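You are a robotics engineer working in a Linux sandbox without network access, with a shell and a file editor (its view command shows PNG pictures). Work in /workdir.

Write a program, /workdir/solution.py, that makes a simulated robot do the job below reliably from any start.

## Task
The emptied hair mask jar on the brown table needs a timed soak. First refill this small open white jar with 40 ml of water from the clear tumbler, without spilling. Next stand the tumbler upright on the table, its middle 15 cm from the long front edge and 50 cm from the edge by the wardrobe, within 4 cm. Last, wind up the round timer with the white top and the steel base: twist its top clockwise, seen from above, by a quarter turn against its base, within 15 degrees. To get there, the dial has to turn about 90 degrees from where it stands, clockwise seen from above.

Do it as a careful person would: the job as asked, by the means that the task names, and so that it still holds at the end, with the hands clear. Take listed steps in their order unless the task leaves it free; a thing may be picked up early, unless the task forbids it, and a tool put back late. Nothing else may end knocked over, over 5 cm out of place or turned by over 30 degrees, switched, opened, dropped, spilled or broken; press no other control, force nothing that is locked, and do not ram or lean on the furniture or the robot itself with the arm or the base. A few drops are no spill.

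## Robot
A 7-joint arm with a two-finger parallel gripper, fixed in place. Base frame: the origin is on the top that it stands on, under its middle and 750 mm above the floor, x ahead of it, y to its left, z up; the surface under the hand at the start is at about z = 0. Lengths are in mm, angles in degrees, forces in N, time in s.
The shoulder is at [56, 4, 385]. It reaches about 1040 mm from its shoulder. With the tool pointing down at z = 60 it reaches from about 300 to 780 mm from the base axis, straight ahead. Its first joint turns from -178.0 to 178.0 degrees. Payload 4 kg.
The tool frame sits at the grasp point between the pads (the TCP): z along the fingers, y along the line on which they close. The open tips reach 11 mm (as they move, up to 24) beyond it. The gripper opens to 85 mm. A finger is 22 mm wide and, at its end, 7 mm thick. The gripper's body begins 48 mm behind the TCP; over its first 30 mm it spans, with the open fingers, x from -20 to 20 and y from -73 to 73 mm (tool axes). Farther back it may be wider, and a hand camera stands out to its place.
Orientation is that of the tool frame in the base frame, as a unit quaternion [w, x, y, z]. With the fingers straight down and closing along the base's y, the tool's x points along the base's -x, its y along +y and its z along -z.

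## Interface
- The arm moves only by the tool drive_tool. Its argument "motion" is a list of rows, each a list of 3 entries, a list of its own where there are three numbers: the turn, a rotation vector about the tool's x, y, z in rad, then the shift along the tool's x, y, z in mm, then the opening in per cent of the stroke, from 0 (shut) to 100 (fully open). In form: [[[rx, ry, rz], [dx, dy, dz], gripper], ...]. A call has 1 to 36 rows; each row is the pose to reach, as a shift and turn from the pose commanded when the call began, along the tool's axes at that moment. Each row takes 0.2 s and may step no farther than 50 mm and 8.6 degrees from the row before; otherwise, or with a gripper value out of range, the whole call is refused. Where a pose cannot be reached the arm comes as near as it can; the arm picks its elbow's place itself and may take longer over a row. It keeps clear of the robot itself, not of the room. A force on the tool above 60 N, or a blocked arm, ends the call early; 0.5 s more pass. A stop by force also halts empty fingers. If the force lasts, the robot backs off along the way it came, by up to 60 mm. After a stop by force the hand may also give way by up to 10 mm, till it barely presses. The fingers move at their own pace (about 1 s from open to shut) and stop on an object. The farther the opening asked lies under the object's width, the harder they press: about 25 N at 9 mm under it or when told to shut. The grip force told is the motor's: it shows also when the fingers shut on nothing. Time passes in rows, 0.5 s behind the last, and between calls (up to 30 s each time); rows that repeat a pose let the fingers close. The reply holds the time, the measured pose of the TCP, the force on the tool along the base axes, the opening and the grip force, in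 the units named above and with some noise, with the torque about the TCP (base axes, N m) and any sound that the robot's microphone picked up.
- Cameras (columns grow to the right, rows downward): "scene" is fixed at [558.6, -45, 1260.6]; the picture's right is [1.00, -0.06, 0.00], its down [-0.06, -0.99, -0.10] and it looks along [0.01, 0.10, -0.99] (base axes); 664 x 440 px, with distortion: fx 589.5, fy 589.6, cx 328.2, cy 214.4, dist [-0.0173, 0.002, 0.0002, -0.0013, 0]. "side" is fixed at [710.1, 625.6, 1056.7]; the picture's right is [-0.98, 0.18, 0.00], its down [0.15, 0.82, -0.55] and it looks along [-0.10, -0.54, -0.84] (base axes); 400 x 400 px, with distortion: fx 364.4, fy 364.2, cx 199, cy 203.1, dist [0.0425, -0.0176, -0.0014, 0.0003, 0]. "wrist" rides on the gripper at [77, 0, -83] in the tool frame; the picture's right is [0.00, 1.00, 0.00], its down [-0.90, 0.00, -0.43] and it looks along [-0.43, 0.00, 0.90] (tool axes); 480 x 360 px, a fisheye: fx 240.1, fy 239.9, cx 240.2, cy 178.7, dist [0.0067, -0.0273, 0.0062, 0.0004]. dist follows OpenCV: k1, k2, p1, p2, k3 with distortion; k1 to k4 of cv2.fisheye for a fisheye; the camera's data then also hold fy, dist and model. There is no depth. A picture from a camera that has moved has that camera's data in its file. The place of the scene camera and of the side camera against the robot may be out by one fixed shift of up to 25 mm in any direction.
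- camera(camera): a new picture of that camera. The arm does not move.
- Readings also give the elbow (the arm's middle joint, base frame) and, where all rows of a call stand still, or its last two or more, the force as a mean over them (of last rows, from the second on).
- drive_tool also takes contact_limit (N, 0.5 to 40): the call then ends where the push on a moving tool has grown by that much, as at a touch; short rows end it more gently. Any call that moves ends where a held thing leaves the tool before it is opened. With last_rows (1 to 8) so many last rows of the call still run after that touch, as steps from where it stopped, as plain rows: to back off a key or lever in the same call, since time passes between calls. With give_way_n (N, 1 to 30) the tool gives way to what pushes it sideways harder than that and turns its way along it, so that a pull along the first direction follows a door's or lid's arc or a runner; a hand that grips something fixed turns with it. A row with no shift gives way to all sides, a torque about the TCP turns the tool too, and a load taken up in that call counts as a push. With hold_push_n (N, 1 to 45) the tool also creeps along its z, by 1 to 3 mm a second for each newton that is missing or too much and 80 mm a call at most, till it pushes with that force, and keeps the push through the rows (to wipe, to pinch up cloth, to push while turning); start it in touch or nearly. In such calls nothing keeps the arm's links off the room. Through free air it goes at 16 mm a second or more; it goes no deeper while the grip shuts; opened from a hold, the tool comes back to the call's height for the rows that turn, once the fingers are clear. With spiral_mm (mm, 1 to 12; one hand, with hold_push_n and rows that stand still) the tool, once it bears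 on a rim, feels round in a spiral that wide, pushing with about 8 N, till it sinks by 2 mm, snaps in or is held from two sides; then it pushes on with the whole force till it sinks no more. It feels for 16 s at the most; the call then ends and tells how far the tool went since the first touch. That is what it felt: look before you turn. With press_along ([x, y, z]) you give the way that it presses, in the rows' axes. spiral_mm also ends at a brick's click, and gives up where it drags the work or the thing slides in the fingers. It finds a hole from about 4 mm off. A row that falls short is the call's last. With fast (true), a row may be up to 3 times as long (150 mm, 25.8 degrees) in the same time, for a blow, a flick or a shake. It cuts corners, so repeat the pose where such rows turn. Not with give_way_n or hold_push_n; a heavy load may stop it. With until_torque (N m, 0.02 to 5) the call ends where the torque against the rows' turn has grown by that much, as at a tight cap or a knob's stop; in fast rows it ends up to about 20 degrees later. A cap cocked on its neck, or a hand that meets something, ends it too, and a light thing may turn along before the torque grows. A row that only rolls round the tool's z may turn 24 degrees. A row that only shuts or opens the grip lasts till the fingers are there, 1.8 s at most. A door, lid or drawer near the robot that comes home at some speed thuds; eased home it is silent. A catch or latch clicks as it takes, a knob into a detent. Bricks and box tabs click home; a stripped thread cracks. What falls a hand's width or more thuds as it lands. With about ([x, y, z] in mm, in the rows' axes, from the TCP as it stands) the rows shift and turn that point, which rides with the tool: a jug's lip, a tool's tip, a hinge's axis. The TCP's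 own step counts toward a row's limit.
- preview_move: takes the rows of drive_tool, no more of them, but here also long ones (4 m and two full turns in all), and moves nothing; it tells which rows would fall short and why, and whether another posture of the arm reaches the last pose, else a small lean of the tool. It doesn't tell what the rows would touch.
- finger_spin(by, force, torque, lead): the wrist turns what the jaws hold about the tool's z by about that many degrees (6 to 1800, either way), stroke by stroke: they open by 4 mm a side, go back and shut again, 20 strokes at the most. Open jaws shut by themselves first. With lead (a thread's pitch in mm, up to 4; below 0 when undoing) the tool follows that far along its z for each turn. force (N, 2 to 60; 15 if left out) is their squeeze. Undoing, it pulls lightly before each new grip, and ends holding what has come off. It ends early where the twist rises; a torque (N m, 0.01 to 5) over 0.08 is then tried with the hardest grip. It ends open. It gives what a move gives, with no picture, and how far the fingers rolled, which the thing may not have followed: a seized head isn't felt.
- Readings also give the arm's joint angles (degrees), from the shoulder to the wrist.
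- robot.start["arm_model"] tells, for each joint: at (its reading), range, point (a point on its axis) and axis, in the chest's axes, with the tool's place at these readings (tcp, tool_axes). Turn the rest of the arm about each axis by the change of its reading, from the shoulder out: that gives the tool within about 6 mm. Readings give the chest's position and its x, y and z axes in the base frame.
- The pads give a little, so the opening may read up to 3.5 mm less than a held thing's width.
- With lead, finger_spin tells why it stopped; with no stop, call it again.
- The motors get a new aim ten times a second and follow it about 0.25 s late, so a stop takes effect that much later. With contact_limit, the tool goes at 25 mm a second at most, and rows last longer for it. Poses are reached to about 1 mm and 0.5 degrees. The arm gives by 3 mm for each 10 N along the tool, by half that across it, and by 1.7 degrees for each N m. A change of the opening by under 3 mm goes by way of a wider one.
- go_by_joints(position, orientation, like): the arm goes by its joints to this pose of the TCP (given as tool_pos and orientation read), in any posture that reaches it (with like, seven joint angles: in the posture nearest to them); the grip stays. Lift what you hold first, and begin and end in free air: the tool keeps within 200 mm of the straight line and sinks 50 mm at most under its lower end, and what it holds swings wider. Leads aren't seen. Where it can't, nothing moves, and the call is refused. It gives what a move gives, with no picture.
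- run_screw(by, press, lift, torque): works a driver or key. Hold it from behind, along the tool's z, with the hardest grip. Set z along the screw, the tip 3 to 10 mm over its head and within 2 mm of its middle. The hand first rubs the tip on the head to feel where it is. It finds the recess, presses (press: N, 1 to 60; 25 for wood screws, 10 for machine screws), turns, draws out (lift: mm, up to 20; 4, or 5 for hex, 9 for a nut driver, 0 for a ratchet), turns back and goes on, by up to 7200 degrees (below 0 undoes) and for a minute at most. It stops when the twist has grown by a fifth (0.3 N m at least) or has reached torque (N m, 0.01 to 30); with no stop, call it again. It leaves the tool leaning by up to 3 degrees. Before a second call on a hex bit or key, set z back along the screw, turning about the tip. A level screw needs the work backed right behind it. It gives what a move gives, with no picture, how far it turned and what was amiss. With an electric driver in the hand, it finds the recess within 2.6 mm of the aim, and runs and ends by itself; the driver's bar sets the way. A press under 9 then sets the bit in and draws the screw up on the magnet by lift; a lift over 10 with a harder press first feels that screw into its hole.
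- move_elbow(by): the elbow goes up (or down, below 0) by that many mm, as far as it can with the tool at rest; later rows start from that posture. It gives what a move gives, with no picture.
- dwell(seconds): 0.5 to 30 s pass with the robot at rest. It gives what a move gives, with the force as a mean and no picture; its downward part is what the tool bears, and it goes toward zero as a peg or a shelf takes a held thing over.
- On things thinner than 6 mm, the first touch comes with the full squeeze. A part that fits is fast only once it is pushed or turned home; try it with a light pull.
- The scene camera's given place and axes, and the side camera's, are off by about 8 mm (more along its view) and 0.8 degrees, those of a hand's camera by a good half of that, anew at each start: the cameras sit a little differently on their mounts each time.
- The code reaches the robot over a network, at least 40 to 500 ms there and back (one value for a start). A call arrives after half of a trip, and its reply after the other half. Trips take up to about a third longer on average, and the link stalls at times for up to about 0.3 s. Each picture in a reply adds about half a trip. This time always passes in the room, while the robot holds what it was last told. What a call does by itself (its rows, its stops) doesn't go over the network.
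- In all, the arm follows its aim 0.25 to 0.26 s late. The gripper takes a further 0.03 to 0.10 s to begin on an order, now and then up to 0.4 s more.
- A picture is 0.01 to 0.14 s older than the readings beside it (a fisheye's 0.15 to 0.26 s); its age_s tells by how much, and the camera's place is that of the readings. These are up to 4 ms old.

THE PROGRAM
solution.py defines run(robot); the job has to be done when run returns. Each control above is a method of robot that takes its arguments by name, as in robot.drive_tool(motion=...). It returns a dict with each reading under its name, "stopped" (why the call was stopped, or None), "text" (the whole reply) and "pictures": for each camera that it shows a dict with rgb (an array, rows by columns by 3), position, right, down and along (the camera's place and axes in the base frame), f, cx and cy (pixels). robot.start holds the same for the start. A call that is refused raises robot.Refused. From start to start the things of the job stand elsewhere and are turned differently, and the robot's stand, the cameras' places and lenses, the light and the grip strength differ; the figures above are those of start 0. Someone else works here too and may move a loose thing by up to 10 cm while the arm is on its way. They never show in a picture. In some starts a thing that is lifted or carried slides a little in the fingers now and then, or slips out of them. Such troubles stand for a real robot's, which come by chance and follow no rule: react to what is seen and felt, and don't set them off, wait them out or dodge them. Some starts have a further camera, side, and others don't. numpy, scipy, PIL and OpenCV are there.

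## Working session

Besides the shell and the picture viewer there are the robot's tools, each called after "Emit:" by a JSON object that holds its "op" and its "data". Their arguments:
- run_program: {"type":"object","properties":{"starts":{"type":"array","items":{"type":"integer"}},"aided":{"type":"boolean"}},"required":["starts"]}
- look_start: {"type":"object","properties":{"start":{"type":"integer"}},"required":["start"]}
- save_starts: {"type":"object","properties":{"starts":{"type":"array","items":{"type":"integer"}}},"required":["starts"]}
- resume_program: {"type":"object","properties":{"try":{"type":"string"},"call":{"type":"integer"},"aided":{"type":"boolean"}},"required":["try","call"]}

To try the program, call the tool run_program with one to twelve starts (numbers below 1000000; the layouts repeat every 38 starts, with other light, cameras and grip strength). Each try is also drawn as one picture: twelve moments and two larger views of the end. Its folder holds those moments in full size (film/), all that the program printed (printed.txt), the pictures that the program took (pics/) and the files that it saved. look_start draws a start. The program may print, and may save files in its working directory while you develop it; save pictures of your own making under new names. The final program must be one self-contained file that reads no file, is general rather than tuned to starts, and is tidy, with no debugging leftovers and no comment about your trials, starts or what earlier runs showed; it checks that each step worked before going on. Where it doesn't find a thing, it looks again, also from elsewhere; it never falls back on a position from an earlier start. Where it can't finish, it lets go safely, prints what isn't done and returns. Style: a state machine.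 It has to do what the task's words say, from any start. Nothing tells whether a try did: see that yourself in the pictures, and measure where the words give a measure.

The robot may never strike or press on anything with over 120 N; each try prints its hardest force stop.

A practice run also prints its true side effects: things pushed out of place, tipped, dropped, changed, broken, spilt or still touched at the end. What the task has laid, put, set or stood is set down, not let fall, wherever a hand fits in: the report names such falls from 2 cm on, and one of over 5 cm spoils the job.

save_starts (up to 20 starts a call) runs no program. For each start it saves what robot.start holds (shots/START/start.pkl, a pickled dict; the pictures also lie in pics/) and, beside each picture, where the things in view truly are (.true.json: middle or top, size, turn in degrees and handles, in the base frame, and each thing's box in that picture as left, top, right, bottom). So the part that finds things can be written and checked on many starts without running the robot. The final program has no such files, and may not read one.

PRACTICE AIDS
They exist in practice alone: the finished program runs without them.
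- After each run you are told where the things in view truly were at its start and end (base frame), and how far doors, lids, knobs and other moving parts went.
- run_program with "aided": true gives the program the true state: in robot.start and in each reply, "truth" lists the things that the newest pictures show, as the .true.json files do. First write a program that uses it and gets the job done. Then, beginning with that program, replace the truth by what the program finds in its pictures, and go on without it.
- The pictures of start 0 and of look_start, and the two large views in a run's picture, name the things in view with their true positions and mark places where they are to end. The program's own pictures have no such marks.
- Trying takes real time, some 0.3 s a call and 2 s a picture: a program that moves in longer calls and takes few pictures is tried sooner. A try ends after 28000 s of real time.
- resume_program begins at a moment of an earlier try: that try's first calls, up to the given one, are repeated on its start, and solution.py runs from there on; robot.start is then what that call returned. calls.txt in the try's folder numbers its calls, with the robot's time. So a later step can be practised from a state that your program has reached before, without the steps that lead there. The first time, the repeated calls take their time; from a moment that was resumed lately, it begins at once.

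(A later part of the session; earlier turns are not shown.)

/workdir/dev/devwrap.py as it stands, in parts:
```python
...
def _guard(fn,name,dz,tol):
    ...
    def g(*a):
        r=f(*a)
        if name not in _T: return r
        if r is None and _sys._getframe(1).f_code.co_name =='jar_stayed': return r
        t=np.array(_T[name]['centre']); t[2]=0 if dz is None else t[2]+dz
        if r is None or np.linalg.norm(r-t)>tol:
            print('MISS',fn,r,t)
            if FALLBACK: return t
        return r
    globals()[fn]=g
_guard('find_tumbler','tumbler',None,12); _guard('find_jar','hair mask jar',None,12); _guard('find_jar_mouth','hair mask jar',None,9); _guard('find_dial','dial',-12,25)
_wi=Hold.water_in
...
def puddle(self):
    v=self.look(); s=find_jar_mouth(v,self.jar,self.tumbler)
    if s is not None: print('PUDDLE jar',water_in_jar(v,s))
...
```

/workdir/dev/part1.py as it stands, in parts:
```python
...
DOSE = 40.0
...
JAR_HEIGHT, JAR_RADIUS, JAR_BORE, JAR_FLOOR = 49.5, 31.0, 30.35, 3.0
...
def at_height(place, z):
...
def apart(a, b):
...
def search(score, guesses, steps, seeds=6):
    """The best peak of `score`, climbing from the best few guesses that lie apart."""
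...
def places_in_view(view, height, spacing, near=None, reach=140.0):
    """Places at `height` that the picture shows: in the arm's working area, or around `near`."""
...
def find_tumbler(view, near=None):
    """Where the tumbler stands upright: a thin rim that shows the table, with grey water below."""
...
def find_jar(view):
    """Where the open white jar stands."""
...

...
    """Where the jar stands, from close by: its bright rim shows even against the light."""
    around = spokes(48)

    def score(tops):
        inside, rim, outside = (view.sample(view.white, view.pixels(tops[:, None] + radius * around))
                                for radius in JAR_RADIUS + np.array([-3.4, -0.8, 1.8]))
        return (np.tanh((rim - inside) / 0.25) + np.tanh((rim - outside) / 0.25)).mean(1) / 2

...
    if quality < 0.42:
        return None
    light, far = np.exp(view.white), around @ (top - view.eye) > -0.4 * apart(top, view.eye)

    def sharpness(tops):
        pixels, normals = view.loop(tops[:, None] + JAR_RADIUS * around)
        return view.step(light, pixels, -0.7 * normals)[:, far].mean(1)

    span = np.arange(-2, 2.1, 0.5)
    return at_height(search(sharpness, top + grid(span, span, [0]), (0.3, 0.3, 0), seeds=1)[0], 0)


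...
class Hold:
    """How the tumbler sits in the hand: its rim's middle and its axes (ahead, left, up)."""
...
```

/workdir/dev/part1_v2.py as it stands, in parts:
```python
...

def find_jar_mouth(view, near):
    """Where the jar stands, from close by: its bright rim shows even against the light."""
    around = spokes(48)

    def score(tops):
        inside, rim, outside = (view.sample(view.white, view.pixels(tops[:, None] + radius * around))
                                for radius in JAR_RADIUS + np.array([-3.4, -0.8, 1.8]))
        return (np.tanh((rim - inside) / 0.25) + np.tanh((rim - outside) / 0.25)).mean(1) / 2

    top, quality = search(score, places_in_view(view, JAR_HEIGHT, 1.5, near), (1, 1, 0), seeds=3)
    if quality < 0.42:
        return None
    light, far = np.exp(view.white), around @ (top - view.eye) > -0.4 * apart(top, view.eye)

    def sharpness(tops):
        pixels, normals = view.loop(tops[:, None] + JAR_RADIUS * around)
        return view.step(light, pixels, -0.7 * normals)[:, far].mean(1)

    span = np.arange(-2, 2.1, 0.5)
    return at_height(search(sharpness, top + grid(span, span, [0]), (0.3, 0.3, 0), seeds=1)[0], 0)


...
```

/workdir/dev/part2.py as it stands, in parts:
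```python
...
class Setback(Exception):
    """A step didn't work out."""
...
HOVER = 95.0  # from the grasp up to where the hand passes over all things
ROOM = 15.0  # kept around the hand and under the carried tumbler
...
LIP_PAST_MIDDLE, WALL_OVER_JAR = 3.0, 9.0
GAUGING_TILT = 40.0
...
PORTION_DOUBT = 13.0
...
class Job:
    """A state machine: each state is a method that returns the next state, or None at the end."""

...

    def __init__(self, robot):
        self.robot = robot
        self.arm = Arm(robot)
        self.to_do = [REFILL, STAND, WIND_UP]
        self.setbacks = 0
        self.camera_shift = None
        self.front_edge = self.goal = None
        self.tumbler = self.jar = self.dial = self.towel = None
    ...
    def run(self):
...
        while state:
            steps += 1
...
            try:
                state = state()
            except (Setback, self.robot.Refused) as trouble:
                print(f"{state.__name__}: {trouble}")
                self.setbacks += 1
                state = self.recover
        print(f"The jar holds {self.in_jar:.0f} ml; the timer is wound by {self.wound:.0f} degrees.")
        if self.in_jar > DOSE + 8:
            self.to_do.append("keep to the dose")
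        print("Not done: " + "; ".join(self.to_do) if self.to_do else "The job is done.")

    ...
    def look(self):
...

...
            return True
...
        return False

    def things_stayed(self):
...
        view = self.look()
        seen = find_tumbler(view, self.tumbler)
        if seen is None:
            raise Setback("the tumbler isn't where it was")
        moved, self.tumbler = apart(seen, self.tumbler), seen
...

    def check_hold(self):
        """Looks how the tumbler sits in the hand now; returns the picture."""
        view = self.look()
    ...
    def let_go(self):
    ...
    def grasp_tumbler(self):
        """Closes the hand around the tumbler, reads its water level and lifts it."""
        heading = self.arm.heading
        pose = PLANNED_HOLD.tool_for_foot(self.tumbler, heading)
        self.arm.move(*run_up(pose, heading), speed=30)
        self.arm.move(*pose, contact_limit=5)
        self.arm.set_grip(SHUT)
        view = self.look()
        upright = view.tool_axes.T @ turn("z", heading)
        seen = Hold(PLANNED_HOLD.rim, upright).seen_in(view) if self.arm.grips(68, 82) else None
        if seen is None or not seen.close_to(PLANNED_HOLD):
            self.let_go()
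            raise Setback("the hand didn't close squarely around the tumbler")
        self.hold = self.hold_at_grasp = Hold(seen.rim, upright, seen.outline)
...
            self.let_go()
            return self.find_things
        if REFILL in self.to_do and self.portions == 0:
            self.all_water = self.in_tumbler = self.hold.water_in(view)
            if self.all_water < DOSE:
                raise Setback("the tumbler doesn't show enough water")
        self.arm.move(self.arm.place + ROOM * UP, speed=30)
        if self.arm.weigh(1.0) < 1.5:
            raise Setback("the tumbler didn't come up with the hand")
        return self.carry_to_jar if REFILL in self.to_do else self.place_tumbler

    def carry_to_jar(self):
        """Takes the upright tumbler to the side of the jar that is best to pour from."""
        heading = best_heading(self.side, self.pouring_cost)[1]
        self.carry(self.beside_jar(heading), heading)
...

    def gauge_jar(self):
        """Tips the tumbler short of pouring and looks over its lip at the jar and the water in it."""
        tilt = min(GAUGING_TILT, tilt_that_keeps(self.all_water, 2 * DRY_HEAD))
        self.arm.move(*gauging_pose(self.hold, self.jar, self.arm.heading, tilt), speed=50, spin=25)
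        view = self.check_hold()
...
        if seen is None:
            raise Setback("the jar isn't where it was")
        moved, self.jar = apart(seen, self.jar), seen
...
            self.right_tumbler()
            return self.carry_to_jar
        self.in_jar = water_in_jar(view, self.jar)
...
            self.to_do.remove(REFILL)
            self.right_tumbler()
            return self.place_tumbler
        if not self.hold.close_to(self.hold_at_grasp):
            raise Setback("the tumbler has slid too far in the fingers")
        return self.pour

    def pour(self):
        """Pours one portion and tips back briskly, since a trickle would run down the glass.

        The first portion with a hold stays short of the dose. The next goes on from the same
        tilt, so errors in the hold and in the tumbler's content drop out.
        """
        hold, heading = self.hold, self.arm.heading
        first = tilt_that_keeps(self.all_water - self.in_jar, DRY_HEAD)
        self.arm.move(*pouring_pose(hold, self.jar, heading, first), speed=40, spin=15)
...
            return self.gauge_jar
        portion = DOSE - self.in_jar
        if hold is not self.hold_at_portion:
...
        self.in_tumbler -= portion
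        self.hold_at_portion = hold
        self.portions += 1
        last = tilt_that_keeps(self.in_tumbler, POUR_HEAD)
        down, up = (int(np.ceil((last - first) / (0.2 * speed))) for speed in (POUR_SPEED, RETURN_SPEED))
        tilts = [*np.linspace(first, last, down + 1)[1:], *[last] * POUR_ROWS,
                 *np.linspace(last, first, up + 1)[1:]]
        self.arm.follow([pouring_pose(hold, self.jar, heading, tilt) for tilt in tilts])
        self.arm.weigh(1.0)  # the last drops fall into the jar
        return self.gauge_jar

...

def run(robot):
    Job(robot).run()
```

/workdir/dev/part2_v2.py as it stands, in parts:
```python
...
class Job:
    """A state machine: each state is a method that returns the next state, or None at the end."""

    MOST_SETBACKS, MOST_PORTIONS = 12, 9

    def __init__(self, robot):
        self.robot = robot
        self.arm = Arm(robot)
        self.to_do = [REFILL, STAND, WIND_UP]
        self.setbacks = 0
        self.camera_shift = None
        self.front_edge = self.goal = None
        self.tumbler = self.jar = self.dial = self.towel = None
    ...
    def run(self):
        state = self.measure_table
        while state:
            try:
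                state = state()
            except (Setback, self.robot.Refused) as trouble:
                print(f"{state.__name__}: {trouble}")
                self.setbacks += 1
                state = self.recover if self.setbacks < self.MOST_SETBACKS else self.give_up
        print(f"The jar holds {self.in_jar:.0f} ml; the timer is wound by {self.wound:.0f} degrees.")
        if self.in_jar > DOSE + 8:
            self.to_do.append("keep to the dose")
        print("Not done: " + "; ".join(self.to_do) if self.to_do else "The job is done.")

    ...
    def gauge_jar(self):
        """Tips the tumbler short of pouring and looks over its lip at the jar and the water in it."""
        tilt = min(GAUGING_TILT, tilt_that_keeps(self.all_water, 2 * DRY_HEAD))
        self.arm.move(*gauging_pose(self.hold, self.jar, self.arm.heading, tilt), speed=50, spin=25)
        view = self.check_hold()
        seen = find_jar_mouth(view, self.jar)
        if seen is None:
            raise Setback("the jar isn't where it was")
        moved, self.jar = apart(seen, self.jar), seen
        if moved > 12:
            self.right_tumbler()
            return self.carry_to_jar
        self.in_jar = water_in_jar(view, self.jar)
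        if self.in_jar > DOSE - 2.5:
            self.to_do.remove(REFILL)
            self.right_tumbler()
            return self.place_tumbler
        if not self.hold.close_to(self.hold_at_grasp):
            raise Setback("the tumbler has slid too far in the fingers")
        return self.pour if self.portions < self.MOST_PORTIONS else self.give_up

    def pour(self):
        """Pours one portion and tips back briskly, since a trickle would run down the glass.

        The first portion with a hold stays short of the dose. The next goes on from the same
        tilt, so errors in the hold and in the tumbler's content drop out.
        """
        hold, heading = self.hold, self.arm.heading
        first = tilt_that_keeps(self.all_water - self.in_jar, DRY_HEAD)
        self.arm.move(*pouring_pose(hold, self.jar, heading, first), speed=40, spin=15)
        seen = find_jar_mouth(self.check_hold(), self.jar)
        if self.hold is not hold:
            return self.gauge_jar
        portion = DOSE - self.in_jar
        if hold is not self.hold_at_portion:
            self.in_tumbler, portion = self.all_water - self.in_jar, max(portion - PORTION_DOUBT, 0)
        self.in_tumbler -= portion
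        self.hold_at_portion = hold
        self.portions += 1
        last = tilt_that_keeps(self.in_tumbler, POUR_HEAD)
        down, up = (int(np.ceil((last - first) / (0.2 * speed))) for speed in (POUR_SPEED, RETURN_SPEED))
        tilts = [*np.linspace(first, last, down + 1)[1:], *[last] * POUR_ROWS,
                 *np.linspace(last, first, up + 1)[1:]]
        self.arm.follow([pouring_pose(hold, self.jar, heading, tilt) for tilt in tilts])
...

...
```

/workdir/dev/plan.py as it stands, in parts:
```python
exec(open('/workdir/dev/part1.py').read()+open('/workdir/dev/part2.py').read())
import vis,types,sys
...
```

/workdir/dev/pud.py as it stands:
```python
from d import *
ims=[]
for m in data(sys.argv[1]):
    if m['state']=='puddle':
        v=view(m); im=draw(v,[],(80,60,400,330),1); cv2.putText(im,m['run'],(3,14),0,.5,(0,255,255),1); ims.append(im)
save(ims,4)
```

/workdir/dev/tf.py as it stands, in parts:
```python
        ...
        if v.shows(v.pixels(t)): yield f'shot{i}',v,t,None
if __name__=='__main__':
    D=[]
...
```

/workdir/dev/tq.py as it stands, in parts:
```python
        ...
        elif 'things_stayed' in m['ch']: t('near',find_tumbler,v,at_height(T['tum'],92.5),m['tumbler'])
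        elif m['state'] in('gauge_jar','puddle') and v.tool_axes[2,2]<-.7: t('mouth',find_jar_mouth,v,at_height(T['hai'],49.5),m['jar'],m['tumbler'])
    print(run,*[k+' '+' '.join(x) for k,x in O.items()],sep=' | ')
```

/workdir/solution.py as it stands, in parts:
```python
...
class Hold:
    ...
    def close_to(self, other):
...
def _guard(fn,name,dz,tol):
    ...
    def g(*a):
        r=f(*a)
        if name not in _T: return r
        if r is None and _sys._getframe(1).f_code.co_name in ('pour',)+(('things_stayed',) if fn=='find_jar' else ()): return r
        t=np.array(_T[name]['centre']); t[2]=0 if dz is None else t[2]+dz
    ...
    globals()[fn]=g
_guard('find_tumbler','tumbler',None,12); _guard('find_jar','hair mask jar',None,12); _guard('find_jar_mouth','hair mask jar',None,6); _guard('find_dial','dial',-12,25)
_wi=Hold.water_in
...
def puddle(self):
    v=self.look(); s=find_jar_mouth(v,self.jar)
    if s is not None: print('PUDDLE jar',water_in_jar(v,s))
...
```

View /workdir/pics/m.png

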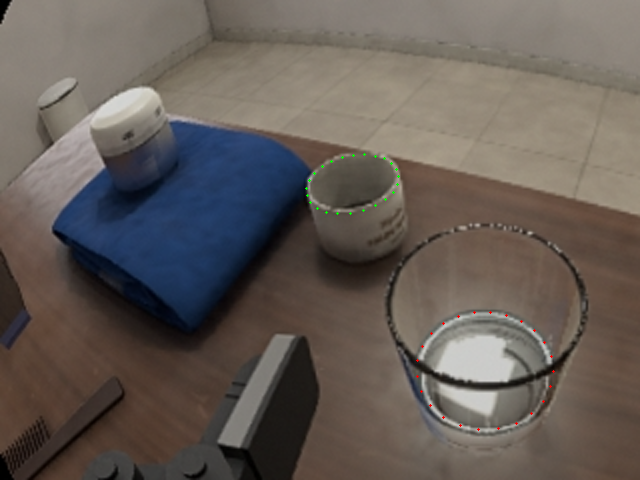

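```bash
cd /workdir/dev; cp part1.py part1_v2.py; cp part2.py part2_v2.py; cat > ed1.py <<'E'
def sub(f,pairs):
    s=open(f).read()
    for a,b in pairs:
        assert s.count(a)==1,(f,s.count(a),a)
        s=s.replace(a,b)
    open(f,'w').write(s)
if __name__=='__main__':
  sub('part1.py',[
('''def find_jar_mouth(view, near):''','''def find_jar_mouth(view, near, tumbler):'''),
('''    top, quality = search(score, places_in_view(view, JAR_HEIGHT, 1.5, near), (1, 1, 0), seeds=3)
''','''    tops = places_in_view(view, JAR_HEIGHT, 1.5, near)
    tops = tops[np.linalg.norm((tops - tumbler)[:, :2], axis=1) > 55]  # its water has a bright shore too
    top, quality = search(score, tops, (1, 1, 0), seeds=3)
'''),
  ])
  sub('part2.py',[
('''    MOST_SETBACKS, MOST_PORTIONS = 12, 9
''','''    MOST_SETBACKS, MOST_STEPS = 14, 160
'''),
('''        state = self.measure_table
        while state:
            try:
                state = state()
            except (Setback, self.robot.Refused) as trouble:
                print(f"{state.__name__}: {trouble}")
                self.setbacks += 1
                state = self.recover if self.setbacks < self.MOST_SETBACKS else self.give_up
''','''        state, steps = self.measure_table, 0
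        while state:
            steps += 1
            if steps > self.MOST_STEPS or self.setbacks > self.MOST_SETBACKS:
                state = self.give_up
            try:
                state = state()
            except (Setback, self.robot.Refused) as trouble:
                print(f"{state.__name__}: {trouble}")
                self.setbacks += 1
                state = self.recover
'''),
('''    def things_stayed(self):
        """Looks at the standing tumbler, and at the jar if it shows; tells whether both stayed put."""
        view = self.look()
        tumbler, jar = find_tumbler(view, self.tumbler), find_jar(view)
        if tumbler is None:
            raise Setback("the tumbler isn't where it was")
        stayed, self.tumbler = apart(tumbler, self.tumbler) < 12, tumbler
        if jar is not None and 15 < apart(jar, self.jar) < 130:
            stayed, self.jar = False, jar
        return stayed
''','''    def jar_stayed(self, view):
        """Notes the jar's new place if the picture shows one; tells whether it stayed put."""
        seen = find_jar_mouth(view, self.jar, self.tumbler)
        if seen is None or apart(seen, self.jar) < MOVED:
            return True
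        self.jar = seen
        return False

    def things_stayed(self):
        """Looks at the standing tumbler and at the jar; tells whether both stayed put."""
        view = self.look()
        seen = find_tumbler(view, self.tumbler)
        if seen is None:
            raise Setback("the tumbler isn't where it was")
        moved, self.tumbler = apart(seen, self.tumbler), seen
        return self.jar_stayed(view) and moved < MOVED
'''),
('''ROOM = 15.0  # kept around the hand and under the carried tumbler
''','''ROOM = 15.0  # kept around the hand and under the carried tumbler
MOVED = 12.0  # more than two looks at the same place differ by
'''),
('''        self.hold = self.hold_at_grasp = Hold(seen.rim, upright, seen.outline)
''','''        self.hold = self.hold_at_grasp = Hold(seen.rim, upright, seen.outline)
        if not self.jar_stayed(view):
            self.let_go()
            return self.find_things
'''),
('''        self.check_hold()
        return self.gauge_jar

''','''        return self.gauge_jar if self.jar_stayed(self.check_hold()) else self.carry_to_jar

'''),
('''        seen = find_jar_mouth(view, self.jar)
''','''        seen = find_jar_mouth(view, self.jar, self.tumbler)
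'''),
('''        if moved > 12:''','''        if moved > MOVED:'''),
('''        if self.in_jar > DOSE - 2.5:''','''        if self.in_jar > DOSE - min(2 + self.portions / 2, 5):  # each small portion costs a drop'''),
('''        return self.pour if self.portions < self.MOST_PORTIONS else self.give_up
''','''        return self.pour
'''),
('''        seen = find_jar_mouth(self.check_hold(), self.jar)
        if self.hold is not hold:
''','''        if not self.jar_stayed(self.check_hold()) or self.hold is not hold:
'''),
('''            self.in_tumbler, portion = self.all_water - self.in_jar, max(portion - PORTION_DOUBT, 0)
''','''            self.in_tumbler = self.all_water - self.in_jar
            portion -= min(portion / 2, PORTION_DOUBT)
'''),
  ])
  sub('devwrap.py',[("s=find_jar_mouth(v,self.jar)","s=find_jar_mouth(v,self.jar,self.tumbler)"),
  ("in ('pour',)+(('things_stayed',) if fn=='find_jar' else ())","=='jar_stayed'"),("'hair mask jar',None,6)","'hair mask jar',None,9)")])
  sub('tq.py',[("at_height(T['hai'],49.5),m['jar'])","at_height(T['hai'],49.5),m['jar'],m['tumbler'])")])
E
python ed1.py && sed -n '/    def gauge_jar/,/    def place_tumbler/p' part2.py
```

```text
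    def gauge_jar(self):
        """Tips the tumbler short of pouring and looks over its lip at the jar and the water in it."""
        tilt = min(GAUGING_TILT, tilt_that_keeps(self.all_water, 2 * DRY_HEAD))
        self.arm.move(*gauging_pose(self.hold, self.jar, self.arm.heading, tilt), speed=50, spin=25)
        view = self.check_hold()
        seen = find_jar_mouth(view, self.jar, self.tumbler)
        if seen is None:
            raise Setback("the jar isn't where it was")
        moved, self.jar = apart(seen, self.jar), seen
        if moved > MOVED:
            self.right_tumbler()
            return self.carry_to_jar
        self.in_jar = water_in_jar(view, self.jar)
        if self.in_jar > DOSE - min(2 + self.portions / 2, 5):  # each small portion costs a drop
            self.to_do.remove(REFILL)
            self.right_tumbler()
            return self.place_tumbler
        if not self.hold.close_to(self.hold_at_grasp):
            raise Setback("the tumbler has slid too far in the fingers")
        return self.pour

    def pour(self):
        """Pours one portion and tips back briskly, since a trickle would run down the glass.

        The first portion with a hold stays short of the dose. The next goes on from the same
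        tilt, so errors in the hold and in the tumbler's content drop out.
        """
        hold, heading = self.hold, self.arm.heading
        first = tilt_that_keeps(self.all_water - self.in_jar, DRY_HEAD)
        self.arm.move(*pouring_pose(hold, self.jar, heading, first), speed=40, spin=15)
        if not self.jar_stayed(self.check_hold()) or self.hold is not hold:
            return self.gauge_jar
        portion = DOSE - self.in_jar
        if hold is not self.hold_at_portion:
            self.in_tumbler = self.all_water - self.in_jar
            portion -= min(portion / 2, PORTION_DOUBT)
        self.in_tumbler -= portion
        self.hold_at_portion = hold
        self.portions += 1
        last = tilt_that_keeps(self.in_tumbler, POUR_HEAD)
        down, up = (int(np.ceil((last - first) / (0.2 * speed))) for speed in (POUR_SPEED, RETURN_SPEED))
        tilts = [*np.linspace(first, last, down + 1)[1:], *[last] * POUR_ROWS,
                 *np.linspace(last, first, up + 1)[1:]]
        self.arm.follow([pouring_pose(hold, self.jar, heading, tilt) for tilt in tilts])
        self.arm.weigh(1.0)  # the last drops fall into the jar
        return self.gauge_jar

    def place_tumbler(self):
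```

```bash
cd /workdir/dev; cat > ed2.py <<'E'
from ed1 import sub
sub('part2.py',[
('''        if not self.hold.close_to(self.hold_at_grasp):
''','''        if self.hold is self.hold_at_portion and self.all_water - self.in_tumbler - self.in_jar > 24:
            print("The water that was poured doesn't show in the jar.")
            return self.give_up
        if not self.hold.close_to(self.hold_at_grasp):
''')])
sub('devwrap.py',[('''def run(robot):''','''def small():
    p=Job.pour
    def pour(self):
        global DOSE
        DOSE=min(40.,self.in_jar+7)
        try: return p(self)
        finally: DOSE=40.
    Job.pour=pour
def run(robot):''')])
E
python ed2.py; python variants.py "*:WEIGH=0" "15,17,22,23:POUR_ROWS=3;POUR_HEAD=5.6" "19,24,25,26,27:POUR_ROWS=1;POUR_HEAD=7.0" "13:small();POUR_HEAD=4.6" "18,20:small();POUR_ROWS=1;POUR_HEAD=7.0"; python -m pyflakes ../solution.py 2>&1 | head -5
```

```text
python3.13: No module named pyflakes
```

Emit:
{"op": "run_program", "data": {"starts": [13,15,17,18,19,20,22,23,24,25,26,27], "aided": true}}

```text
start 13: the program ran to its end; ended at 210 s after 115 calls; force stops 0; side effects: none; picture: runs/009_start13/film.png
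truly, at the start (base frame, mm): tumbler middle [567.0, 66.0, 46.0], turned 164.0 degrees; hair mask jar middle [561.0, -46.0, 25.0], turned 9.0 degrees; table front strip top [510.0, -22.0, 0.0], turned 0.0 degrees; dial middle [770.0, -10.0, 103.0], turned to 0.0 degrees (shut 0.0, open 355.0); kitchen timer middle [770.0, -10.0, 72.0], turned 0.0 degrees; folded hand towel middle [770.0, -10.0, 27.0], turned 0.0 degrees; charging plug middle [405.0, 174.0, 3.0], turned -129.0 degrees
truly, at the end (base frame, mm): tumbler middle [389.0, 0.0, 46.0], turned 134.0 degrees; hair mask jar middle [561.0, -46.0, 25.0], turned 9.0 degrees; table front strip top [510.0, -22.0, 0.0], turned 0.0 degrees; dial middle [772.0, -10.0, 103.0], turned to 87.4 degrees (shut 0.0, open 355.0); kitchen timer middle [772.0, -10.0, 72.0], turned -4.0 degrees; folded hand towel middle [770.0, -10.0, 27.0], turned 0.0 degrees
truly, parts that move: dial turns from 0 (shut) to 355 (open) degrees: 0 at the start, 0 to 89 on the way, 87.4 at the end; trinket box lid turns from 0 (shut) to 105 (open) degrees: -0 at the start, -0 to -0 on the way, -0 at the end; card wallet flap turns from 0 (shut) to 170 (open) degrees: -0 at the start, -0 to -0 on the way, -0 at the end; sticker booklet cover turns from 0 (shut) to 180 (open) degrees: -0 at the start, -0 to -0 on the way, -0 at the end; radio tuning knob turns from 0 (shut) to 270 (open) degrees: 0 at the start, 0 to 0 on the way, 0 at the end; radio volume knob turns from 0 (shut) to 270 (open) degrees: 0 at the start, 0 to 0 on the way, 0 at the end; orange hair clip jaw turns from 0 (shut) to 26 (open) degrees: -0 at the start, -0 to -0 on the way, -0 at the end; right arm of the glasses turns from 0 (shut) to 78 (open) degrees: -0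 at the start, -0 to -0 on the way, -0 at the end

start 15: the program ran to its end; ended at 176 s after 83 calls; force stops 0; side effects: none; picture: runs/009_start15/film.png
truly, at the start (base frame, mm): tumbler middle [471.0, 32.0, 46.0], turned 63.0 degrees; hair mask jar middle [596.0, -57.0, 25.0], turned -97.0 degrees; table front strip top [510.0, -22.0, 0.0], turned 0.0 degrees; dial middle [770.0, -10.0, 103.0], turned to 0.0 degrees (shut 0.0, open 355.0)
truly, at the end (base frame, mm): tumbler middle [384.0, 2.0, 46.0], turned 43.0 degrees; hair mask jar middle [596.0, -57.0, 25.0], turned -97.0 degrees; table front strip top [510.0, -22.0, 0.0], turned 0.0 degrees; dial middle [771.0, -11.0, 103.0], turned to 91.2 degrees (shut 0.0, open 355.0); kitchen timer middle [771.0, -11.0, 72.0], turned 0.0 degrees; folded hand towel middle [770.0, -10.0, 27.0], turned 0.0 degrees
truly, parts that move: dial turns from 0 (shut) to 355 (open) degrees: 0 at the start, 0 to 93 on the way, 91.2 at the end; trinket box lid turns from 0 (shut) to 105 (open) degrees: -0 at the start, -0 to -0 on the way, -0 at the end; card wallet flap turns from 0 (shut) to 170 (open) degrees: -0 at the start, -0 to -0 on the way, -0 at the end; sticker booklet cover turns from 0 (shut) to 180 (open) degrees: -0 at the start, -0 to -0 on the way, -0 at the end; radio tuning knob turns from 0 (shut) to 270 (open) degrees: 0 at the start, 0 to 0 on the way, 0 at the end; radio volume knob turns from 0 (shut) to 270 (open) degrees: 0 at the start, 0 to 0 on the way, 0 at the end; orange hair clip jaw turns from 0 (shut) to 26 (open) degrees: -0 at the start, -0 to -0 on the way, -0 at the end; pin box lid turns from 0 (shut) to 115 (open) degrees: -0 at the start, -0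 to -0 on the way, -0 at the end

start 17: the program ran to its end; ended at 193 s after 89 calls; force stops 0; side effects: none; picture: runs/009_start17/film.png
truly, at the start (base frame, mm): tumbler middle [499.0, 98.0, 46.0], turned -166.0 degrees; hair mask jar middle [556.0, -31.0, 25.0], turned -4.0 degrees; table front strip top [510.0, 28.0, 0.0], turned 0.0 degrees; dial middle [770.0, 40.0, 103.0], turned to 0.0 degrees (shut 0.0, open 355.0); charging plug middle [405.0, 224.0, 3.0], turned -129.0 degrees; kitchen timer middle [770.0, 40.0, 72.0], turned 0.0 degrees; folded hand towel middle [770.0, 40.0, 27.0], turned 0.0 degrees; charging cable middle [523.0, 401.0, 12.0]; orange hair clip jaw middle [687.0, 339.0, 8.0], turned to -0.0 degrees (shut 0.0, open 26.0); dressing comb middle [728.0, 270.0, 3.0], turned 71.0 degrees; orange hair clip middle [685.0, 338.0, 1.0], turned 29.0 degrees; phone middle [297.0, 296.0, 5.0], turned -129.0 degrees
truly, at the end (base frame, mm): tumbler middle [378.0, 55.0, 46.0], turned 174.0 degrees; hair mask jar middle [556.0, -31.0, 25.0], turned -4.0 degrees; table front strip top [510.0, 28.0, 0.0], turned 0.0 degrees; dial middle [771.0, 40.0, 103.0], turned to 90.2 degrees (shut 0.0, open 355.0); kitchen timer middle [771.0, 40.0, 72.0], turned -1.0 degrees; folded hand towel middle [770.0, 40.0, 27.0], turned 0.0 degrees
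truly, parts that move: dial turns from 0 (shut) to 355 (open) degrees: 0 at the start, 0 to 92.4 on the way, 90.2 at the end; orange hair clip jaw turns from 0 (shut) to 26 (open) degrees: -0 at the start, -0 to -0 on the way, -0 at the end; trinket box lid turns from 0 (shut) to 105 (open) degrees: -0 at the start, -0 to -0 on the way, -0 at the end; card wallet flap turns from 0 (shut) to 170 (open) degrees: -0 at the start, -0 to -0 on the way, -0 at the end; sticker booklet cover turns from 0 (shut) to 180 (open) degrees: -0 at the start, -0 to -0 on the way, -0 at the end; radio tuning knob turns from 0 (shut) to 270 (open) degrees: 0 at the start, 0 to 0 on the way, 0 at the end; radio volume knob turns from 0 (shut) to 270 (open) degrees: 0 at the start, 0 to 0 on the way, 0 at the end; right arm of the glasses turns from 0 (shut) to 78 (open) degrees: -0 at the start, -0 to -0 on the way, -0 at the end

start 18: the program ran to its end; ended at 215 s after 107 calls; force stops 0; side effects: none; picture: runs/009_start18/film.png
truly, at the start (base frame, mm): tumbler middle [470.0, 70.0, 46.0], turned 0.0 degrees; hair mask jar middle [544.0, -38.0, 25.0], turned 57.0 degrees; table front strip top [510.0, -22.0, 0.0], turned 0.0 degrees; dial middle [770.0, -10.0, 103.0], turned to 0.0 degrees (shut 0.0, open 355.0)
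truly, at the end (base frame, mm): tumbler middle [383.0, 0.0, 46.0], turned -36.0 degrees; hair mask jar middle [544.0, -38.0, 25.0], turned 57.0 degrees; table front strip top [510.0, -22.0, 0.0], turned 0.0 degrees; dial middle [772.0, -10.0, 103.0], turned to 87.9 degrees (shut 0.0, open 355.0); kitchen timer middle [772.0, -10.0, 72.0], turned -3.0 degrees; folded hand towel middle [770.0, -10.0, 27.0], turned 0.0 degrees
truly, parts that move: dial turns from 0 (shut) to 355 (open) degrees: 0 at the start, 0 to 89.8 on the way, 87.9 at the end; trinket box lid turns from 0 (shut) to 105 (open) degrees: -0 at the start, -0 to -0 on the way, -0 at the end; card wallet flap turns from 0 (shut) to 170 (open) degrees: -0 at the start, -0 to -0 on the way, -0 at the end; sticker booklet cover turns from 0 (shut) to 180 (open) degrees: -0 at the start, -0 to -0 on the way, -0 at the end; radio tuning knob turns from 0 (shut) to 270 (open) degrees: 0 at the start, 0 to 0 on the way, 0 at the end; radio volume knob turns from 0 (shut) to 270 (open) degrees: 0 at the start, 0 to 0 on the way, 0 at the end; orange hair clip jaw turns from 0 (shut) to 26 (open) degrees: -0 at the start, -0 to -0 on the way, -0 at the end; pin box lid turns from 0 (shut) to 115 (open) degrees: -0 at the start, -0 to -0 on the way, -0 at the end

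start 19: the program ran to its end; ended at 152 s after 83 calls; force stops 0; side effects: none; picture: runs/009_start19/film.png
truly, at the start (base frame, mm): tumbler middle [470.0, 70.0, 46.0], turned 0.0 degrees; hair mask jar middle [518.0, -48.0, 25.0], turned -73.0 degrees; table front strip top [510.0, -22.0, 0.0], turned 0.0 degrees; dial middle [770.0, -10.0, 103.0], turned to 0.0 degrees (shut 0.0, open 355.0); trinket box lid middle [436.0, 543.0, 154.0], turned to -0.0 degrees (shut 0.0, open 105.0); card wallet flap middle [480.0, 497.0, 119.0], turned to -0.0 degrees (shut 0.0, open 170.0); card wallet middle [480.0, 497.0, 112.0], turned 54.0 degrees; trinket box middle [436.0, 543.0, 127.0], turned 54.0 degrees; sticker booklet cover middle [457.0, 529.0, 108.0], turned to -0.0 degrees (shut 0.0, open 180.0); sticker booklet middle [457.0, 529.0, 106.0], turned 54.0 degrees; radio tuning knob middle [455.0, 431.0, 27.0], turned to 0.0 degrees (shut 0.0, open 270.0); hand towel middle [458.0, 560.0, 89.0], its own corners [[560.0, 594.0, 85.0], [451.0, 455.0, 81.0], [470.0, 447.0, 93.0], [572.0, 568.0, 65.0]], 20% lying open; radio volume knob middle [474.0, 457.0, 27.0], turned to 0.0 degrees (shut 0.0, open 270.0); charging cable middle [523.0, 351.0, 12.0]; radio middle [450.0, 533.0, 37.0], turned 55.0 degrees; phone middle [297.0, 246.0, 5.0], turned -129.0 degrees
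truly, at the end (base frame, mm): tumbler middle [389.0, 0.0, 46.0], turned -30.0 degrees; hair mask jar middle [518.0, -48.0, 25.0], turned -73.0 degrees; table front strip top [510.0, -22.0, 0.0], turned 0.0 degrees; dial middle [771.0, -10.0, 103.0], turned to 90.6 degrees (shut 0.0, open 355.0); kitchen timer middle [771.0, -10.0, 72.0], turned -1.0 degrees; folded hand towel middle [770.0, -10.0, 27.0], turned 0.0 degrees
truly, parts that move: dial turns from 0 (shut) to 355 (open) degrees: 0 at the start, 0 to 92.4 on the way, 90.6 at the end; trinket box lid turns from 0 (shut) to 105 (open) degrees: -0 at the start, -0 to -0 on the way, -0 at the end; card wallet flap turns from 0 (shut) to 170 (open) degrees: -0 at the start, -0 to -0 on the way, -0 at the end; sticker booklet cover turns from 0 (shut) to 180 (open) degrees: -0 at the start, -0 to -0 on the way, -0 at the end; radio tuning knob turns from 0 (shut) to 270 (open) degrees: 0 at the start, 0 to 0 on the way, 0 at the end; radio volume knob turns from 0 (shut) to 270 (open) degrees: 0 at the start, 0 to 0 on the way, 0 at the end; orange hair clip jaw turns from 0 (shut) to 26 (open) degrees: -0 at the start, -0 to -0 on the way, -0 at the end; right arm of the glasses turns from 0 (shut) to 78 (open) degrees: -0 at the start, -0 to -0 on the way, -0 at the end

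start 20: the program ran to its end; ended at 223 s after 99 calls; force stops 0; side effects: none; picture: runs/009_start20/film.png
truly, at the start (base frame, mm): tumbler middle [523.0, 113.0, 46.0], turned -70.0 degrees; hair mask jar middle [509.0, -6.0, 25.0], turned 48.0 degrees; table front strip top [510.0, 28.0, 0.0], turned 0.0 degrees; dial middle [770.0, 40.0, 103.0], turned to 0.0 degrees (shut 0.0, open 355.0)
truly, at the end (base frame, mm): tumbler middle [384.0, 53.0, 46.0], turned -104.0 degrees; hair mask jar middle [509.0, -6.0, 25.0], turned 48.0 degrees; table front strip top [510.0, 28.0, 0.0], turned 0.0 degrees; dial middle [772.0, 39.0, 103.0], turned to 90.4 degrees (shut 0.0, open 355.0); kitchen timer middle [772.0, 39.0, 72.0], turned -1.0 degrees; folded hand towel middle [770.0, 40.0, 27.0], turned 0.0 degrees
truly, parts that move: dial turns from 0 (shut) to 355 (open) degrees: 0 at the start, 0 to 92.6 on the way, 90.4 at the end; trinket box lid turns from 0 (shut) to 105 (open) degrees: -0 at the start, -0 to -0 on the way, -0 at the end; card wallet flap turns from 0 (shut) to 170 (open) degrees: -0 at the start, -0 to -0 on the way, -0 at the end; sticker booklet cover turns from 0 (shut) to 180 (open) degrees: -0 at the start, -0 to -0 on the way, -0 at the end; radio tuning knob turns from 0 (shut) to 270 (open) degrees: 0 at the start, 0 to 0 on the way, 0 at the end; radio volume knob turns from 0 (shut) to 270 (open) degrees: 0 at the start, 0 to 0 on the way, 0 at the end; orange hair clip jaw turns from 0 (shut) to 26 (open) degrees: -0 at the start, -0 to -0 on the way, -0 at the end; right arm of the glasses turns from 0 (shut) to 78 (open) degrees: -0 at the start, -0 to -0 on the way, -0 at the end

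start 22: the program ran to its end; ended at 155 s after 81 calls; force stops 0; side effects: none; picture: runs/009_start22/film.png
truly, at the start (base frame, mm): tumbler middle [478.0, -50.0, 46.0], turned -65.0 degrees; hair mask jar middle [587.0, 26.0, 25.0], turned -81.0 degrees; table front strip top [510.0, -22.0, 0.0], turned 0.0 degrees; dial middle [770.0, -10.0, 103.0], turned to 0.0 degrees (shut 0.0, open 355.0); kitchen timer middle [770.0, -10.0, 72.0], turned 0.0 degrees; folded hand towel middle [770.0, -10.0, 27.0], turned 0.0 degrees; charging plug middle [405.0, 174.0, 3.0], turned -129.0 degrees
truly, at the end (base frame, mm): tumbler middle [391.0, -2.0, 46.0], turned -43.0 degrees; hair mask jar middle [587.0, 26.0, 25.0], turned -81.0 degrees; table front strip top [510.0, -22.0, 0.0], turned 0.0 degrees; dial middle [770.0, -10.0, 103.0], turned to 90.0 degrees (shut 0.0, open 355.0); kitchen timer middle [770.0, -10.0, 72.0], turned -1.0 degrees; folded hand towel middle [770.0, -10.0, 27.0], turned 0.0 degrees
truly, parts that move: dial turns from 0 (shut) to 355 (open) degrees: 0 at the start, 0 to 91.7 on the way, 90 at the end; trinket box lid turns from 0 (shut) to 105 (open) degrees: -0 at the start, -0 to -0 on the way, -0 at the end; card wallet flap turns from 0 (shut) to 170 (open) degrees: -0 at the start, -0 to -0 on the way, -0 at the end; sticker booklet cover turns from 0 (shut) to 180 (open) degrees: -0 at the start, -0 to -0 on the way, -0 at the end; radio tuning knob turns from 0 (shut) to 270 (open) degrees: 0 at the start, 0 to 0 on the way, 0 at the end; radio volume knob turns from 0 (shut) to 270 (open) degrees: 0 at the start, 0 to 0 on the way, 0 at the end; orange hair clip jaw turns from 0 (shut) to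 26 (open) degrees: -0 at the start, -0 to -0 on the way, -0 at the end; pin box lid turns from 0 (shut) to 115 (open) degrees: -0 at the start, -0 to -0 on the way, -0 at the end

start 23: the program ran to its end; ended at 146 s after 81 calls; force stops 0; side effects: none; picture: runs/009_start23/film.png
truly, at the start (base frame, mm): tumbler middle [484.0, 34.0, 46.0], turned -66.0 degrees; hair mask jar middle [580.0, 100.0, 25.0], turned 0.0 degrees; table front strip top [510.0, 28.0, 0.0], turned 0.0 degrees; dial middle [770.0, 40.0, 103.0], turned to 0.0 degrees (shut 0.0, open 355.0); charging plug middle [405.0, 224.0, 3.0], turned -129.0 degrees; kitchen timer middle [770.0, 40.0, 72.0], turned 0.0 degrees; charging cable middle [523.0, 401.0, 12.0]; phone middle [297.0, 296.0, 5.0], turned -129.0 degrees; orange hair clip jaw middle [687.0, 339.0, 8.0], turned to -0.0 degrees (shut 0.0, open 26.0); orange hair clip middle [685.0, 338.0, 1.0], turned 29.0 degrees; dressing comb middle [728.0, 270.0, 3.0], turned 71.0 degrees; folded hand towel middle [770.0, 40.0, 27.0], turned 0.0 degrees; folded notice middle [206.0, 223.0, 15.0], its own corners [[242.0, 140.0, 0.0], [258.0, 160.0, 57.0], [134.0, 261.0, 57.0], [117.0, 241.0, 0.0]], 53% lying open; radio tuning knob middle [455.0, 481.0, 27.0], turned to 0.0 degrees (shut 0.0, open 270.0); card wallet flap middle [480.0, 547.0, 119.0], turned to -0.0 degrees (shut 0.0, open 170.0); card wallet middle [480.0, 547.0, 112.0], turned 54.0 degrees
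truly, at the end (base frame, mm): tumbler middle [384.0, 53.0, 46.0], turned -49.0 degrees; hair mask jar middle [580.0, 100.0, 25.0], turned 0.0 degrees; table front strip top [510.0, 28.0, 0.0], turned 0.0 degrees; dial middle [771.0, 41.0, 103.0], turned to 91.7 degrees (shut 0.0, open 355.0); kitchen timer middle [771.0, 41.0, 72.0], turned 0.0 degrees; folded hand towel middle [770.0, 40.0, 27.0], turned 0.0 degrees
truly, parts that move: dial turns from 0 (shut) to 355 (open) degrees: 0 at the start, 0 to 93.3 on the way, 91.7 at the end; orange hair clip jaw turns from 0 (shut) to 26 (open) degrees: -0 at the start, -0 to -0 on the way, -0 at the end; radio tuning knob turns from 0 (shut) to 270 (open) degrees: 0 at the start, 0 to 0 on the way, 0 at the end; card wallet flap turns from 0 (shut) to 170 (open) degrees: -0 at the start, -0 to -0 on the way, -0 at the end; trinket box lid turns from 0 (shut) to 105 (open) degrees: -0 at the start, -0 to -0 on the way, -0 at the end; sticker booklet cover turns from 0 (shut) to 180 (open) degrees: -0 at the start, -0 to -0 on the way, -0 at the end; radio volume knob turns from 0 (shut) to 270 (open) degrees: 0 at the start, 0 to 0 on the way, 0 at the end; pin box lid turns from 0 (shut) to 115 (open) degrees: -0 at the start, -0 to -0 on the way, -0 at the end

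start 24: the program ran to its end; ended at 190 s after 97 calls; force stops 0; side effects: none; picture: runs/009_start24/film.png
truly, at the start (base frame, mm): tumbler middle [463.0, -25.0, 46.0], turned -19.0 degrees; hair mask jar middle [600.0, -20.0, 25.0], turned 91.0 degrees; table front strip top [510.0, -22.0, 0.0], turned 0.0 degrees; dial middle [770.0, -10.0, 103.0], turned to 0.0 degrees (shut 0.0, open 355.0); kitchen timer middle [770.0, -10.0, 72.0], turned 0.0 degrees; folded hand towel middle [770.0, -10.0, 27.0], turned 0.0 degrees; charging plug middle [405.0, 174.0, 3.0], turned -129.0 degrees
truly, at the end (base frame, mm): tumbler middle [383.0, 1.0, 46.0], turned -30.0 degrees; hair mask jar middle [600.0, -20.0, 25.0], turned 91.0 degrees; table front strip top [510.0, -22.0, 0.0], turned 0.0 degrees; dial middle [772.0, -10.0, 103.0], turned to 88.2 degrees (shut 0.0, open 355.0); kitchen timer middle [772.0, -10.0, 72.0], turned -3.0 degrees; folded hand towel middle [770.0, -10.0, 27.0], turned 0.0 degrees
truly, parts that move: dial turns from 0 (shut) to 355 (open) degrees: 0 at the start, 0 to 89.9 on the way, 88.2 at the end; trinket box lid turns from 0 (shut) to 105 (open) degrees: -0 at the start, -0 to -0 on the way, -0 at the end; card wallet flap turns from 0 (shut) to 170 (open) degrees: -0 at the start, -0 to -0 on the way, -0 at the end; sticker booklet cover turns from 0 (shut) to 180 (open) degrees: -0 at the start, -0 to -0 on the way, -0 at the end; radio tuning knob turns from 0 (shut) to 270 (open) degrees: 0 at the start, 0 to 0 on the way, 0 at the end; radio volume knob turns from 0 (shut) to 270 (open) degrees: 0 at the start, 0 to 0 on the way, 0 at the end; orange hair clip jaw turns from 0 (shut)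 to 26 (open) degrees: -0 at the start, -0 to -0 on the way, -0 at the end; pin box lid turns from 0 (shut) to 115 (open) degrees: -0 at the start, -0 to -0 on the way, -0 at the end

start 25: the program ran to its end; ended at 160 s after 81 calls; force stops 0; side effects: none; picture: runs/009_start25/film.png
truly, at the start (base frame, mm): tumbler middle [479.0, -49.0, 46.0], turned -14.0 degrees; hair mask jar middle [576.0, -46.0, 25.0], turned 95.0 degrees; table front strip top [510.0, -22.0, 0.0], turned 0.0 degrees; dial middle [770.0, -10.0, 103.0], turned to 0.0 degrees (shut 0.0, open 355.0); charging plug middle [405.0, 174.0, 3.0], turned -129.0 degrees; kitchen timer middle [770.0, -10.0, 72.0], turned 0.0 degrees
truly, at the end (base frame, mm): tumbler middle [395.0, -3.0, 46.0], turned 11.0 degrees; hair mask jar middle [576.0, -46.0, 25.0], turned 95.0 degrees; table front strip top [510.0, -22.0, 0.0], turned 0.0 degrees; dial middle [773.0, -10.0, 103.0], turned to 84.5 degrees (shut 0.0, open 355.0); kitchen timer middle [773.0, -10.0, 72.0], turned -7.0 degrees; folded hand towel middle [770.0, -10.0, 27.0], turned 0.0 degrees
truly, parts that move: dial turns from 0 (shut) to 355 (open) degrees: 0 at the start, 0 to 86.3 on the way, 84.5 at the end; trinket box lid turns from 0 (shut) to 105 (open) degrees: -0 at the start, -0 to -0 on the way, -0 at the end; card wallet flap turns from 0 (shut) to 170 (open) degrees: -0 at the start, -0 to -0 on the way, -0 at the end; sticker booklet cover turns from 0 (shut) to 180 (open) degrees: -0 at the start, -0 to -0 on the way, -0 at the end; radio tuning knob turns from 0 (shut) to 270 (open) degrees: 0 at the start, 0 to 0 on the way, 0 at the end; radio volume knob turns from 0 (shut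) to 270 (open) degrees: 0 at the start, 0 to 0 on the way, 0 at the end; orange hair clip jaw turns from 0 (shut) to 26 (open) degrees: -0 at the start, -0 to -0 on the way, -0 at the end; pin box lid turns from 0 (shut) to 115 (open) degrees: -0 at the start, -0 to -0 on the way, -0 at the end

start 26: the program ran to its end; ended at 182 s after 95 calls; force stops 0; side effects: none; picture: runs/009_start26/film.png
truly, at the start (base frame, mm): tumbler middle [487.0, -21.0, 46.0], turned -78.0 degrees; hair mask jar middle [591.0, -75.0, 25.0], turned 165.0 degrees; table front strip top [510.0, -22.0, 0.0], turned 0.0 degrees; dial middle [770.0, -10.0, 103.0], turned to 0.0 degrees (shut 0.0, open 355.0); charging plug middle [405.0, 174.0, 3.0], turned -129.0 degrees; phone middle [297.0, 246.0, 5.0], turned -129.0 degrees; charging cable middle [523.0, 351.0, 12.0]; card wallet flap middle [480.0, 497.0, 119.0], turned to -0.0 degrees (shut 0.0, open 170.0); folded notice middle [206.0, 173.0, 15.0], its own corners [[242.0, 90.0, 0.0], [258.0, 110.0, 57.0], [134.0, 211.0, 57.0], [117.0, 191.0, 0.0]], 53% lying open; card wallet middle [480.0, 497.0, 112.0], turned 54.0 degrees; trinket box lid middle [436.0, 543.0, 154.0], turned to -0.0 degrees (shut 0.0, open 105.0); radio tuning knob middle [455.0, 431.0, 27.0], turned to 0.0 degrees (shut 0.0, open 270.0); sticker booklet cover middle [457.0, 529.0, 108.0], turned to -0.0 degrees (shut 0.0, open 180.0); sticker booklet middle [457.0, 529.0, 106.0], turned 54.0 degrees; trinket box middle [436.0, 543.0, 127.0], turned 54.0 degrees; radio volume knob middle [474.0, 457.0, 27.0], turned to 0.0 degrees (shut 0.0, open 270.0)
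truly, at the end (base frame, mm): tumbler middle [387.0, 3.0, 46.0], turned -90.0 degrees; hair mask jar middle [591.0, -75.0, 25.0], turned 165.0 degrees; table front strip top [510.0, -22.0, 0.0], turned 0.0 degrees; dial middle [769.0, -10.0, 103.0], turned to 90.8 degrees (shut 0.0, open 355.0); kitchen timer middle [769.0, -10.0, 72.0], turned 0.0 degrees; folded hand towel middle [770.0, -10.0, 27.0], turned 0.0 degrees
truly, parts that move: dial turns from 0 (shut) to 355 (open) degrees: 0 at the start, 0 to 92.7 on the way, 90.8 at the end; card wallet flap turns from 0 (shut) to 170 (open) degrees: -0 at the start, -0 to -0 on the way, -0 at the end; trinket box lid turns from 0 (shut) to 105 (open) degrees: -0 at the start, -0 to -0 on the way, -0 at the end; radio tuning knob turns from 0 (shut) to 270 (open) degrees: 0 at the start, 0 to 0 on the way, 0 at the end; sticker booklet cover turns from 0 (shut) to 180 (open) degrees: -0 at the start, -0 to -0 on the way, -0 at the end; radio volume knob turns from 0 (shut) to 270 (open) degrees: 0 at the start, 0 to 0 on the way, 0 at the end; orange hair clip jaw turns from 0 (shut) to 26 (open) degrees: -0 at the start, -0 to -0 on the way, -0 at the end; pin box lid turns from 0 (shut) to 115 (open) degrees: -0 at the start, -0 to -0 on the way, -0 at the end

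start 27: the program ran to its end; ended at 158 s after 83 calls; force stops 0; side effects: none; picture: runs/009_start27/film.png
truly, at the start (base frame, mm): tumbler middle [514.0, 79.0, 46.0], turned -73.0 degrees; hair mask jar middle [564.0, -72.0, 25.0], turned 180.0 degrees; table front strip top [510.0, 28.0, 0.0], turned 0.0 degrees; dial middle [770.0, 40.0, 103.0], turned to 0.0 degrees (shut 0.0, open 355.0); kitchen timer middle [770.0, 40.0, 72.0], turned 0.0 degrees; folded hand towel middle [770.0, 40.0, 27.0], turned 0.0 degrees; charging plug middle [405.0, 224.0, 3.0], turned -129.0 degrees; dressing comb middle [728.0, 270.0, 3.0], turned 71.0 degrees
truly, at the end (base frame, mm): tumbler middle [385.0, 52.0, 46.0], turned -96.0 degrees; hair mask jar middle [564.0, -72.0, 25.0], turned 180.0 degrees; table front strip top [510.0, 28.0, 0.0], turned 0.0 degrees; dial middle [773.0, 39.0, 103.0], turned to 87.3 degrees (shut 0.0, open 355.0); kitchen timer middle [773.0, 39.0, 72.0], turned -4.0 degrees; folded hand towel middle [770.0, 40.0, 27.0], turned 0.0 degrees
truly, parts that move: dial turns from 0 (shut) to 355 (open) degrees: 0 at the start, 0 to 89 on the way, 87.3 at the end; trinket box lid turns from 0 (shut) to 105 (open) degrees: -0 at the start, -0 to -0 on the way, -0 at the end; card wallet flap turns from 0 (shut) to 170 (open) degrees: -0 at the start, -0 to -0 on the way, -0 at the end; sticker booklet cover turns from 0 (shut) to 180 (open) degrees: -0 at the start, -0 to -0 on the way, -0 at the end; radio tuning knob turns from 0 (shut) to 270 (open) degrees: 0 at the start, 0 to 0 on the way, 0 at the end; radio volume knob turns from 0 (shut) to 270 (open) degrees: 0 at the start, 0 to 0 on the way,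 0 at the end; orange hair clip jaw turns from 0 (shut) to 26 (open) degrees: -0 at the start, -0 to -0 on the way, -0 at the end; right arm of the glasses turns from 0 (shut) to 78 (open) degrees: -0 at the start, -0 to -0 on the way, -0 at the end
```

```bash
cd /workdir; python dev/sm.py 009; cd dev; sed -i 's/(80,60,400,330),1)/(160,50,320,290),1); im=cv2.resize(np.clip((im-im.mean((0,1))*0.4)*1.8,0,255).astype(np.uint8),None,fx=1.5,fy=1.5,interpolation=cv2.INTER_CUBIC)/; s/save(ims,4)/save(ims,6)/' pud.py; python pud.py '009*'
```

```text
009_start13 V0 ['86.1'] jar 0.0 9.5 16.2 22.9 27.8 33.6 37.9 slid(1,-0.6) ['34.7'] wound 86 (92.0 271.0 265.0) t ['209'] ['-1']
009_start15 V0 ['86.8'] jar 0.0 27.5 40.8 ['40.2'] wound 91 (92.0 270.0 269.0) t ['174'] ['-1']
009_start17 V0 ['90.2'] jar slid(3,0.6) 0.0 slid(1,-1.6) 0.0 30.7 42.2 slid(2,2.5) ['39.6'] wound 90 (92.0 270.0 268.0) t ['190'] ['-1']
009_start18 V0 ['87.4'] jar 0.0 9.8 18.2 24.9 31.5 37.3 ['35.5'] wound 88 (93.0 271.0 266.0) t ['213'] ['-1']
009_start19 V0 ['86.1'] jar 0.0 27.8 42.0 ['40.2'] wound 89 (92.0 272.0 269.0) t ['150'] ['-1']
009_start20 V0 ['86.1'] jar 0.0 13.3 slid(1,-1.6) 20.0 30.7 40.2 ['37.6'] wound 91 (92.0 271.0 270.0) t ['220'] ['-1']
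009_start22 V0 ['86.7'] jar 0.0 26.3 41.4 ['40.2'] wound 88 (90.0 271.0 269.0) t ['153'] ['1']
009_start23 V0 ['88.7'] jar 0.0 25.2 40.5 ['40.5'] wound 91 (92.0 271.0 270.0) t ['144'] ['1']
009_start24 V0 ['88.7'] jar 0.0 slid(1,-0.5) 0.0 24.9 36.2 44.0 ['42.2'] wound 85 (90.0 271.0 266.0) t ['188'] ['-1']
009_start25 V0 ['84.0'] jar 0.0 28.6 42.5 ['41.3'] wound 83 (92.0 272.0 263.0) t ['158'] ['1']
009_start26 V0 ['86.7'] jar slid(6,3.6) 0.0 slid(3,1.3) slid(3,-2.3) 0.0 slid(1,-2.5) 0.0 24.3 43.1 ['39.6'] wound 91 (92.0 271.0 270.0) t ['180'] ['-1']
009_start27 V0 ['85.3'] jar slid(1,0.9) 0.0 23.4 40.5 ['39.0'] wound 88 (93.0 271.0 266.0) t ['156'] ['-1']
```

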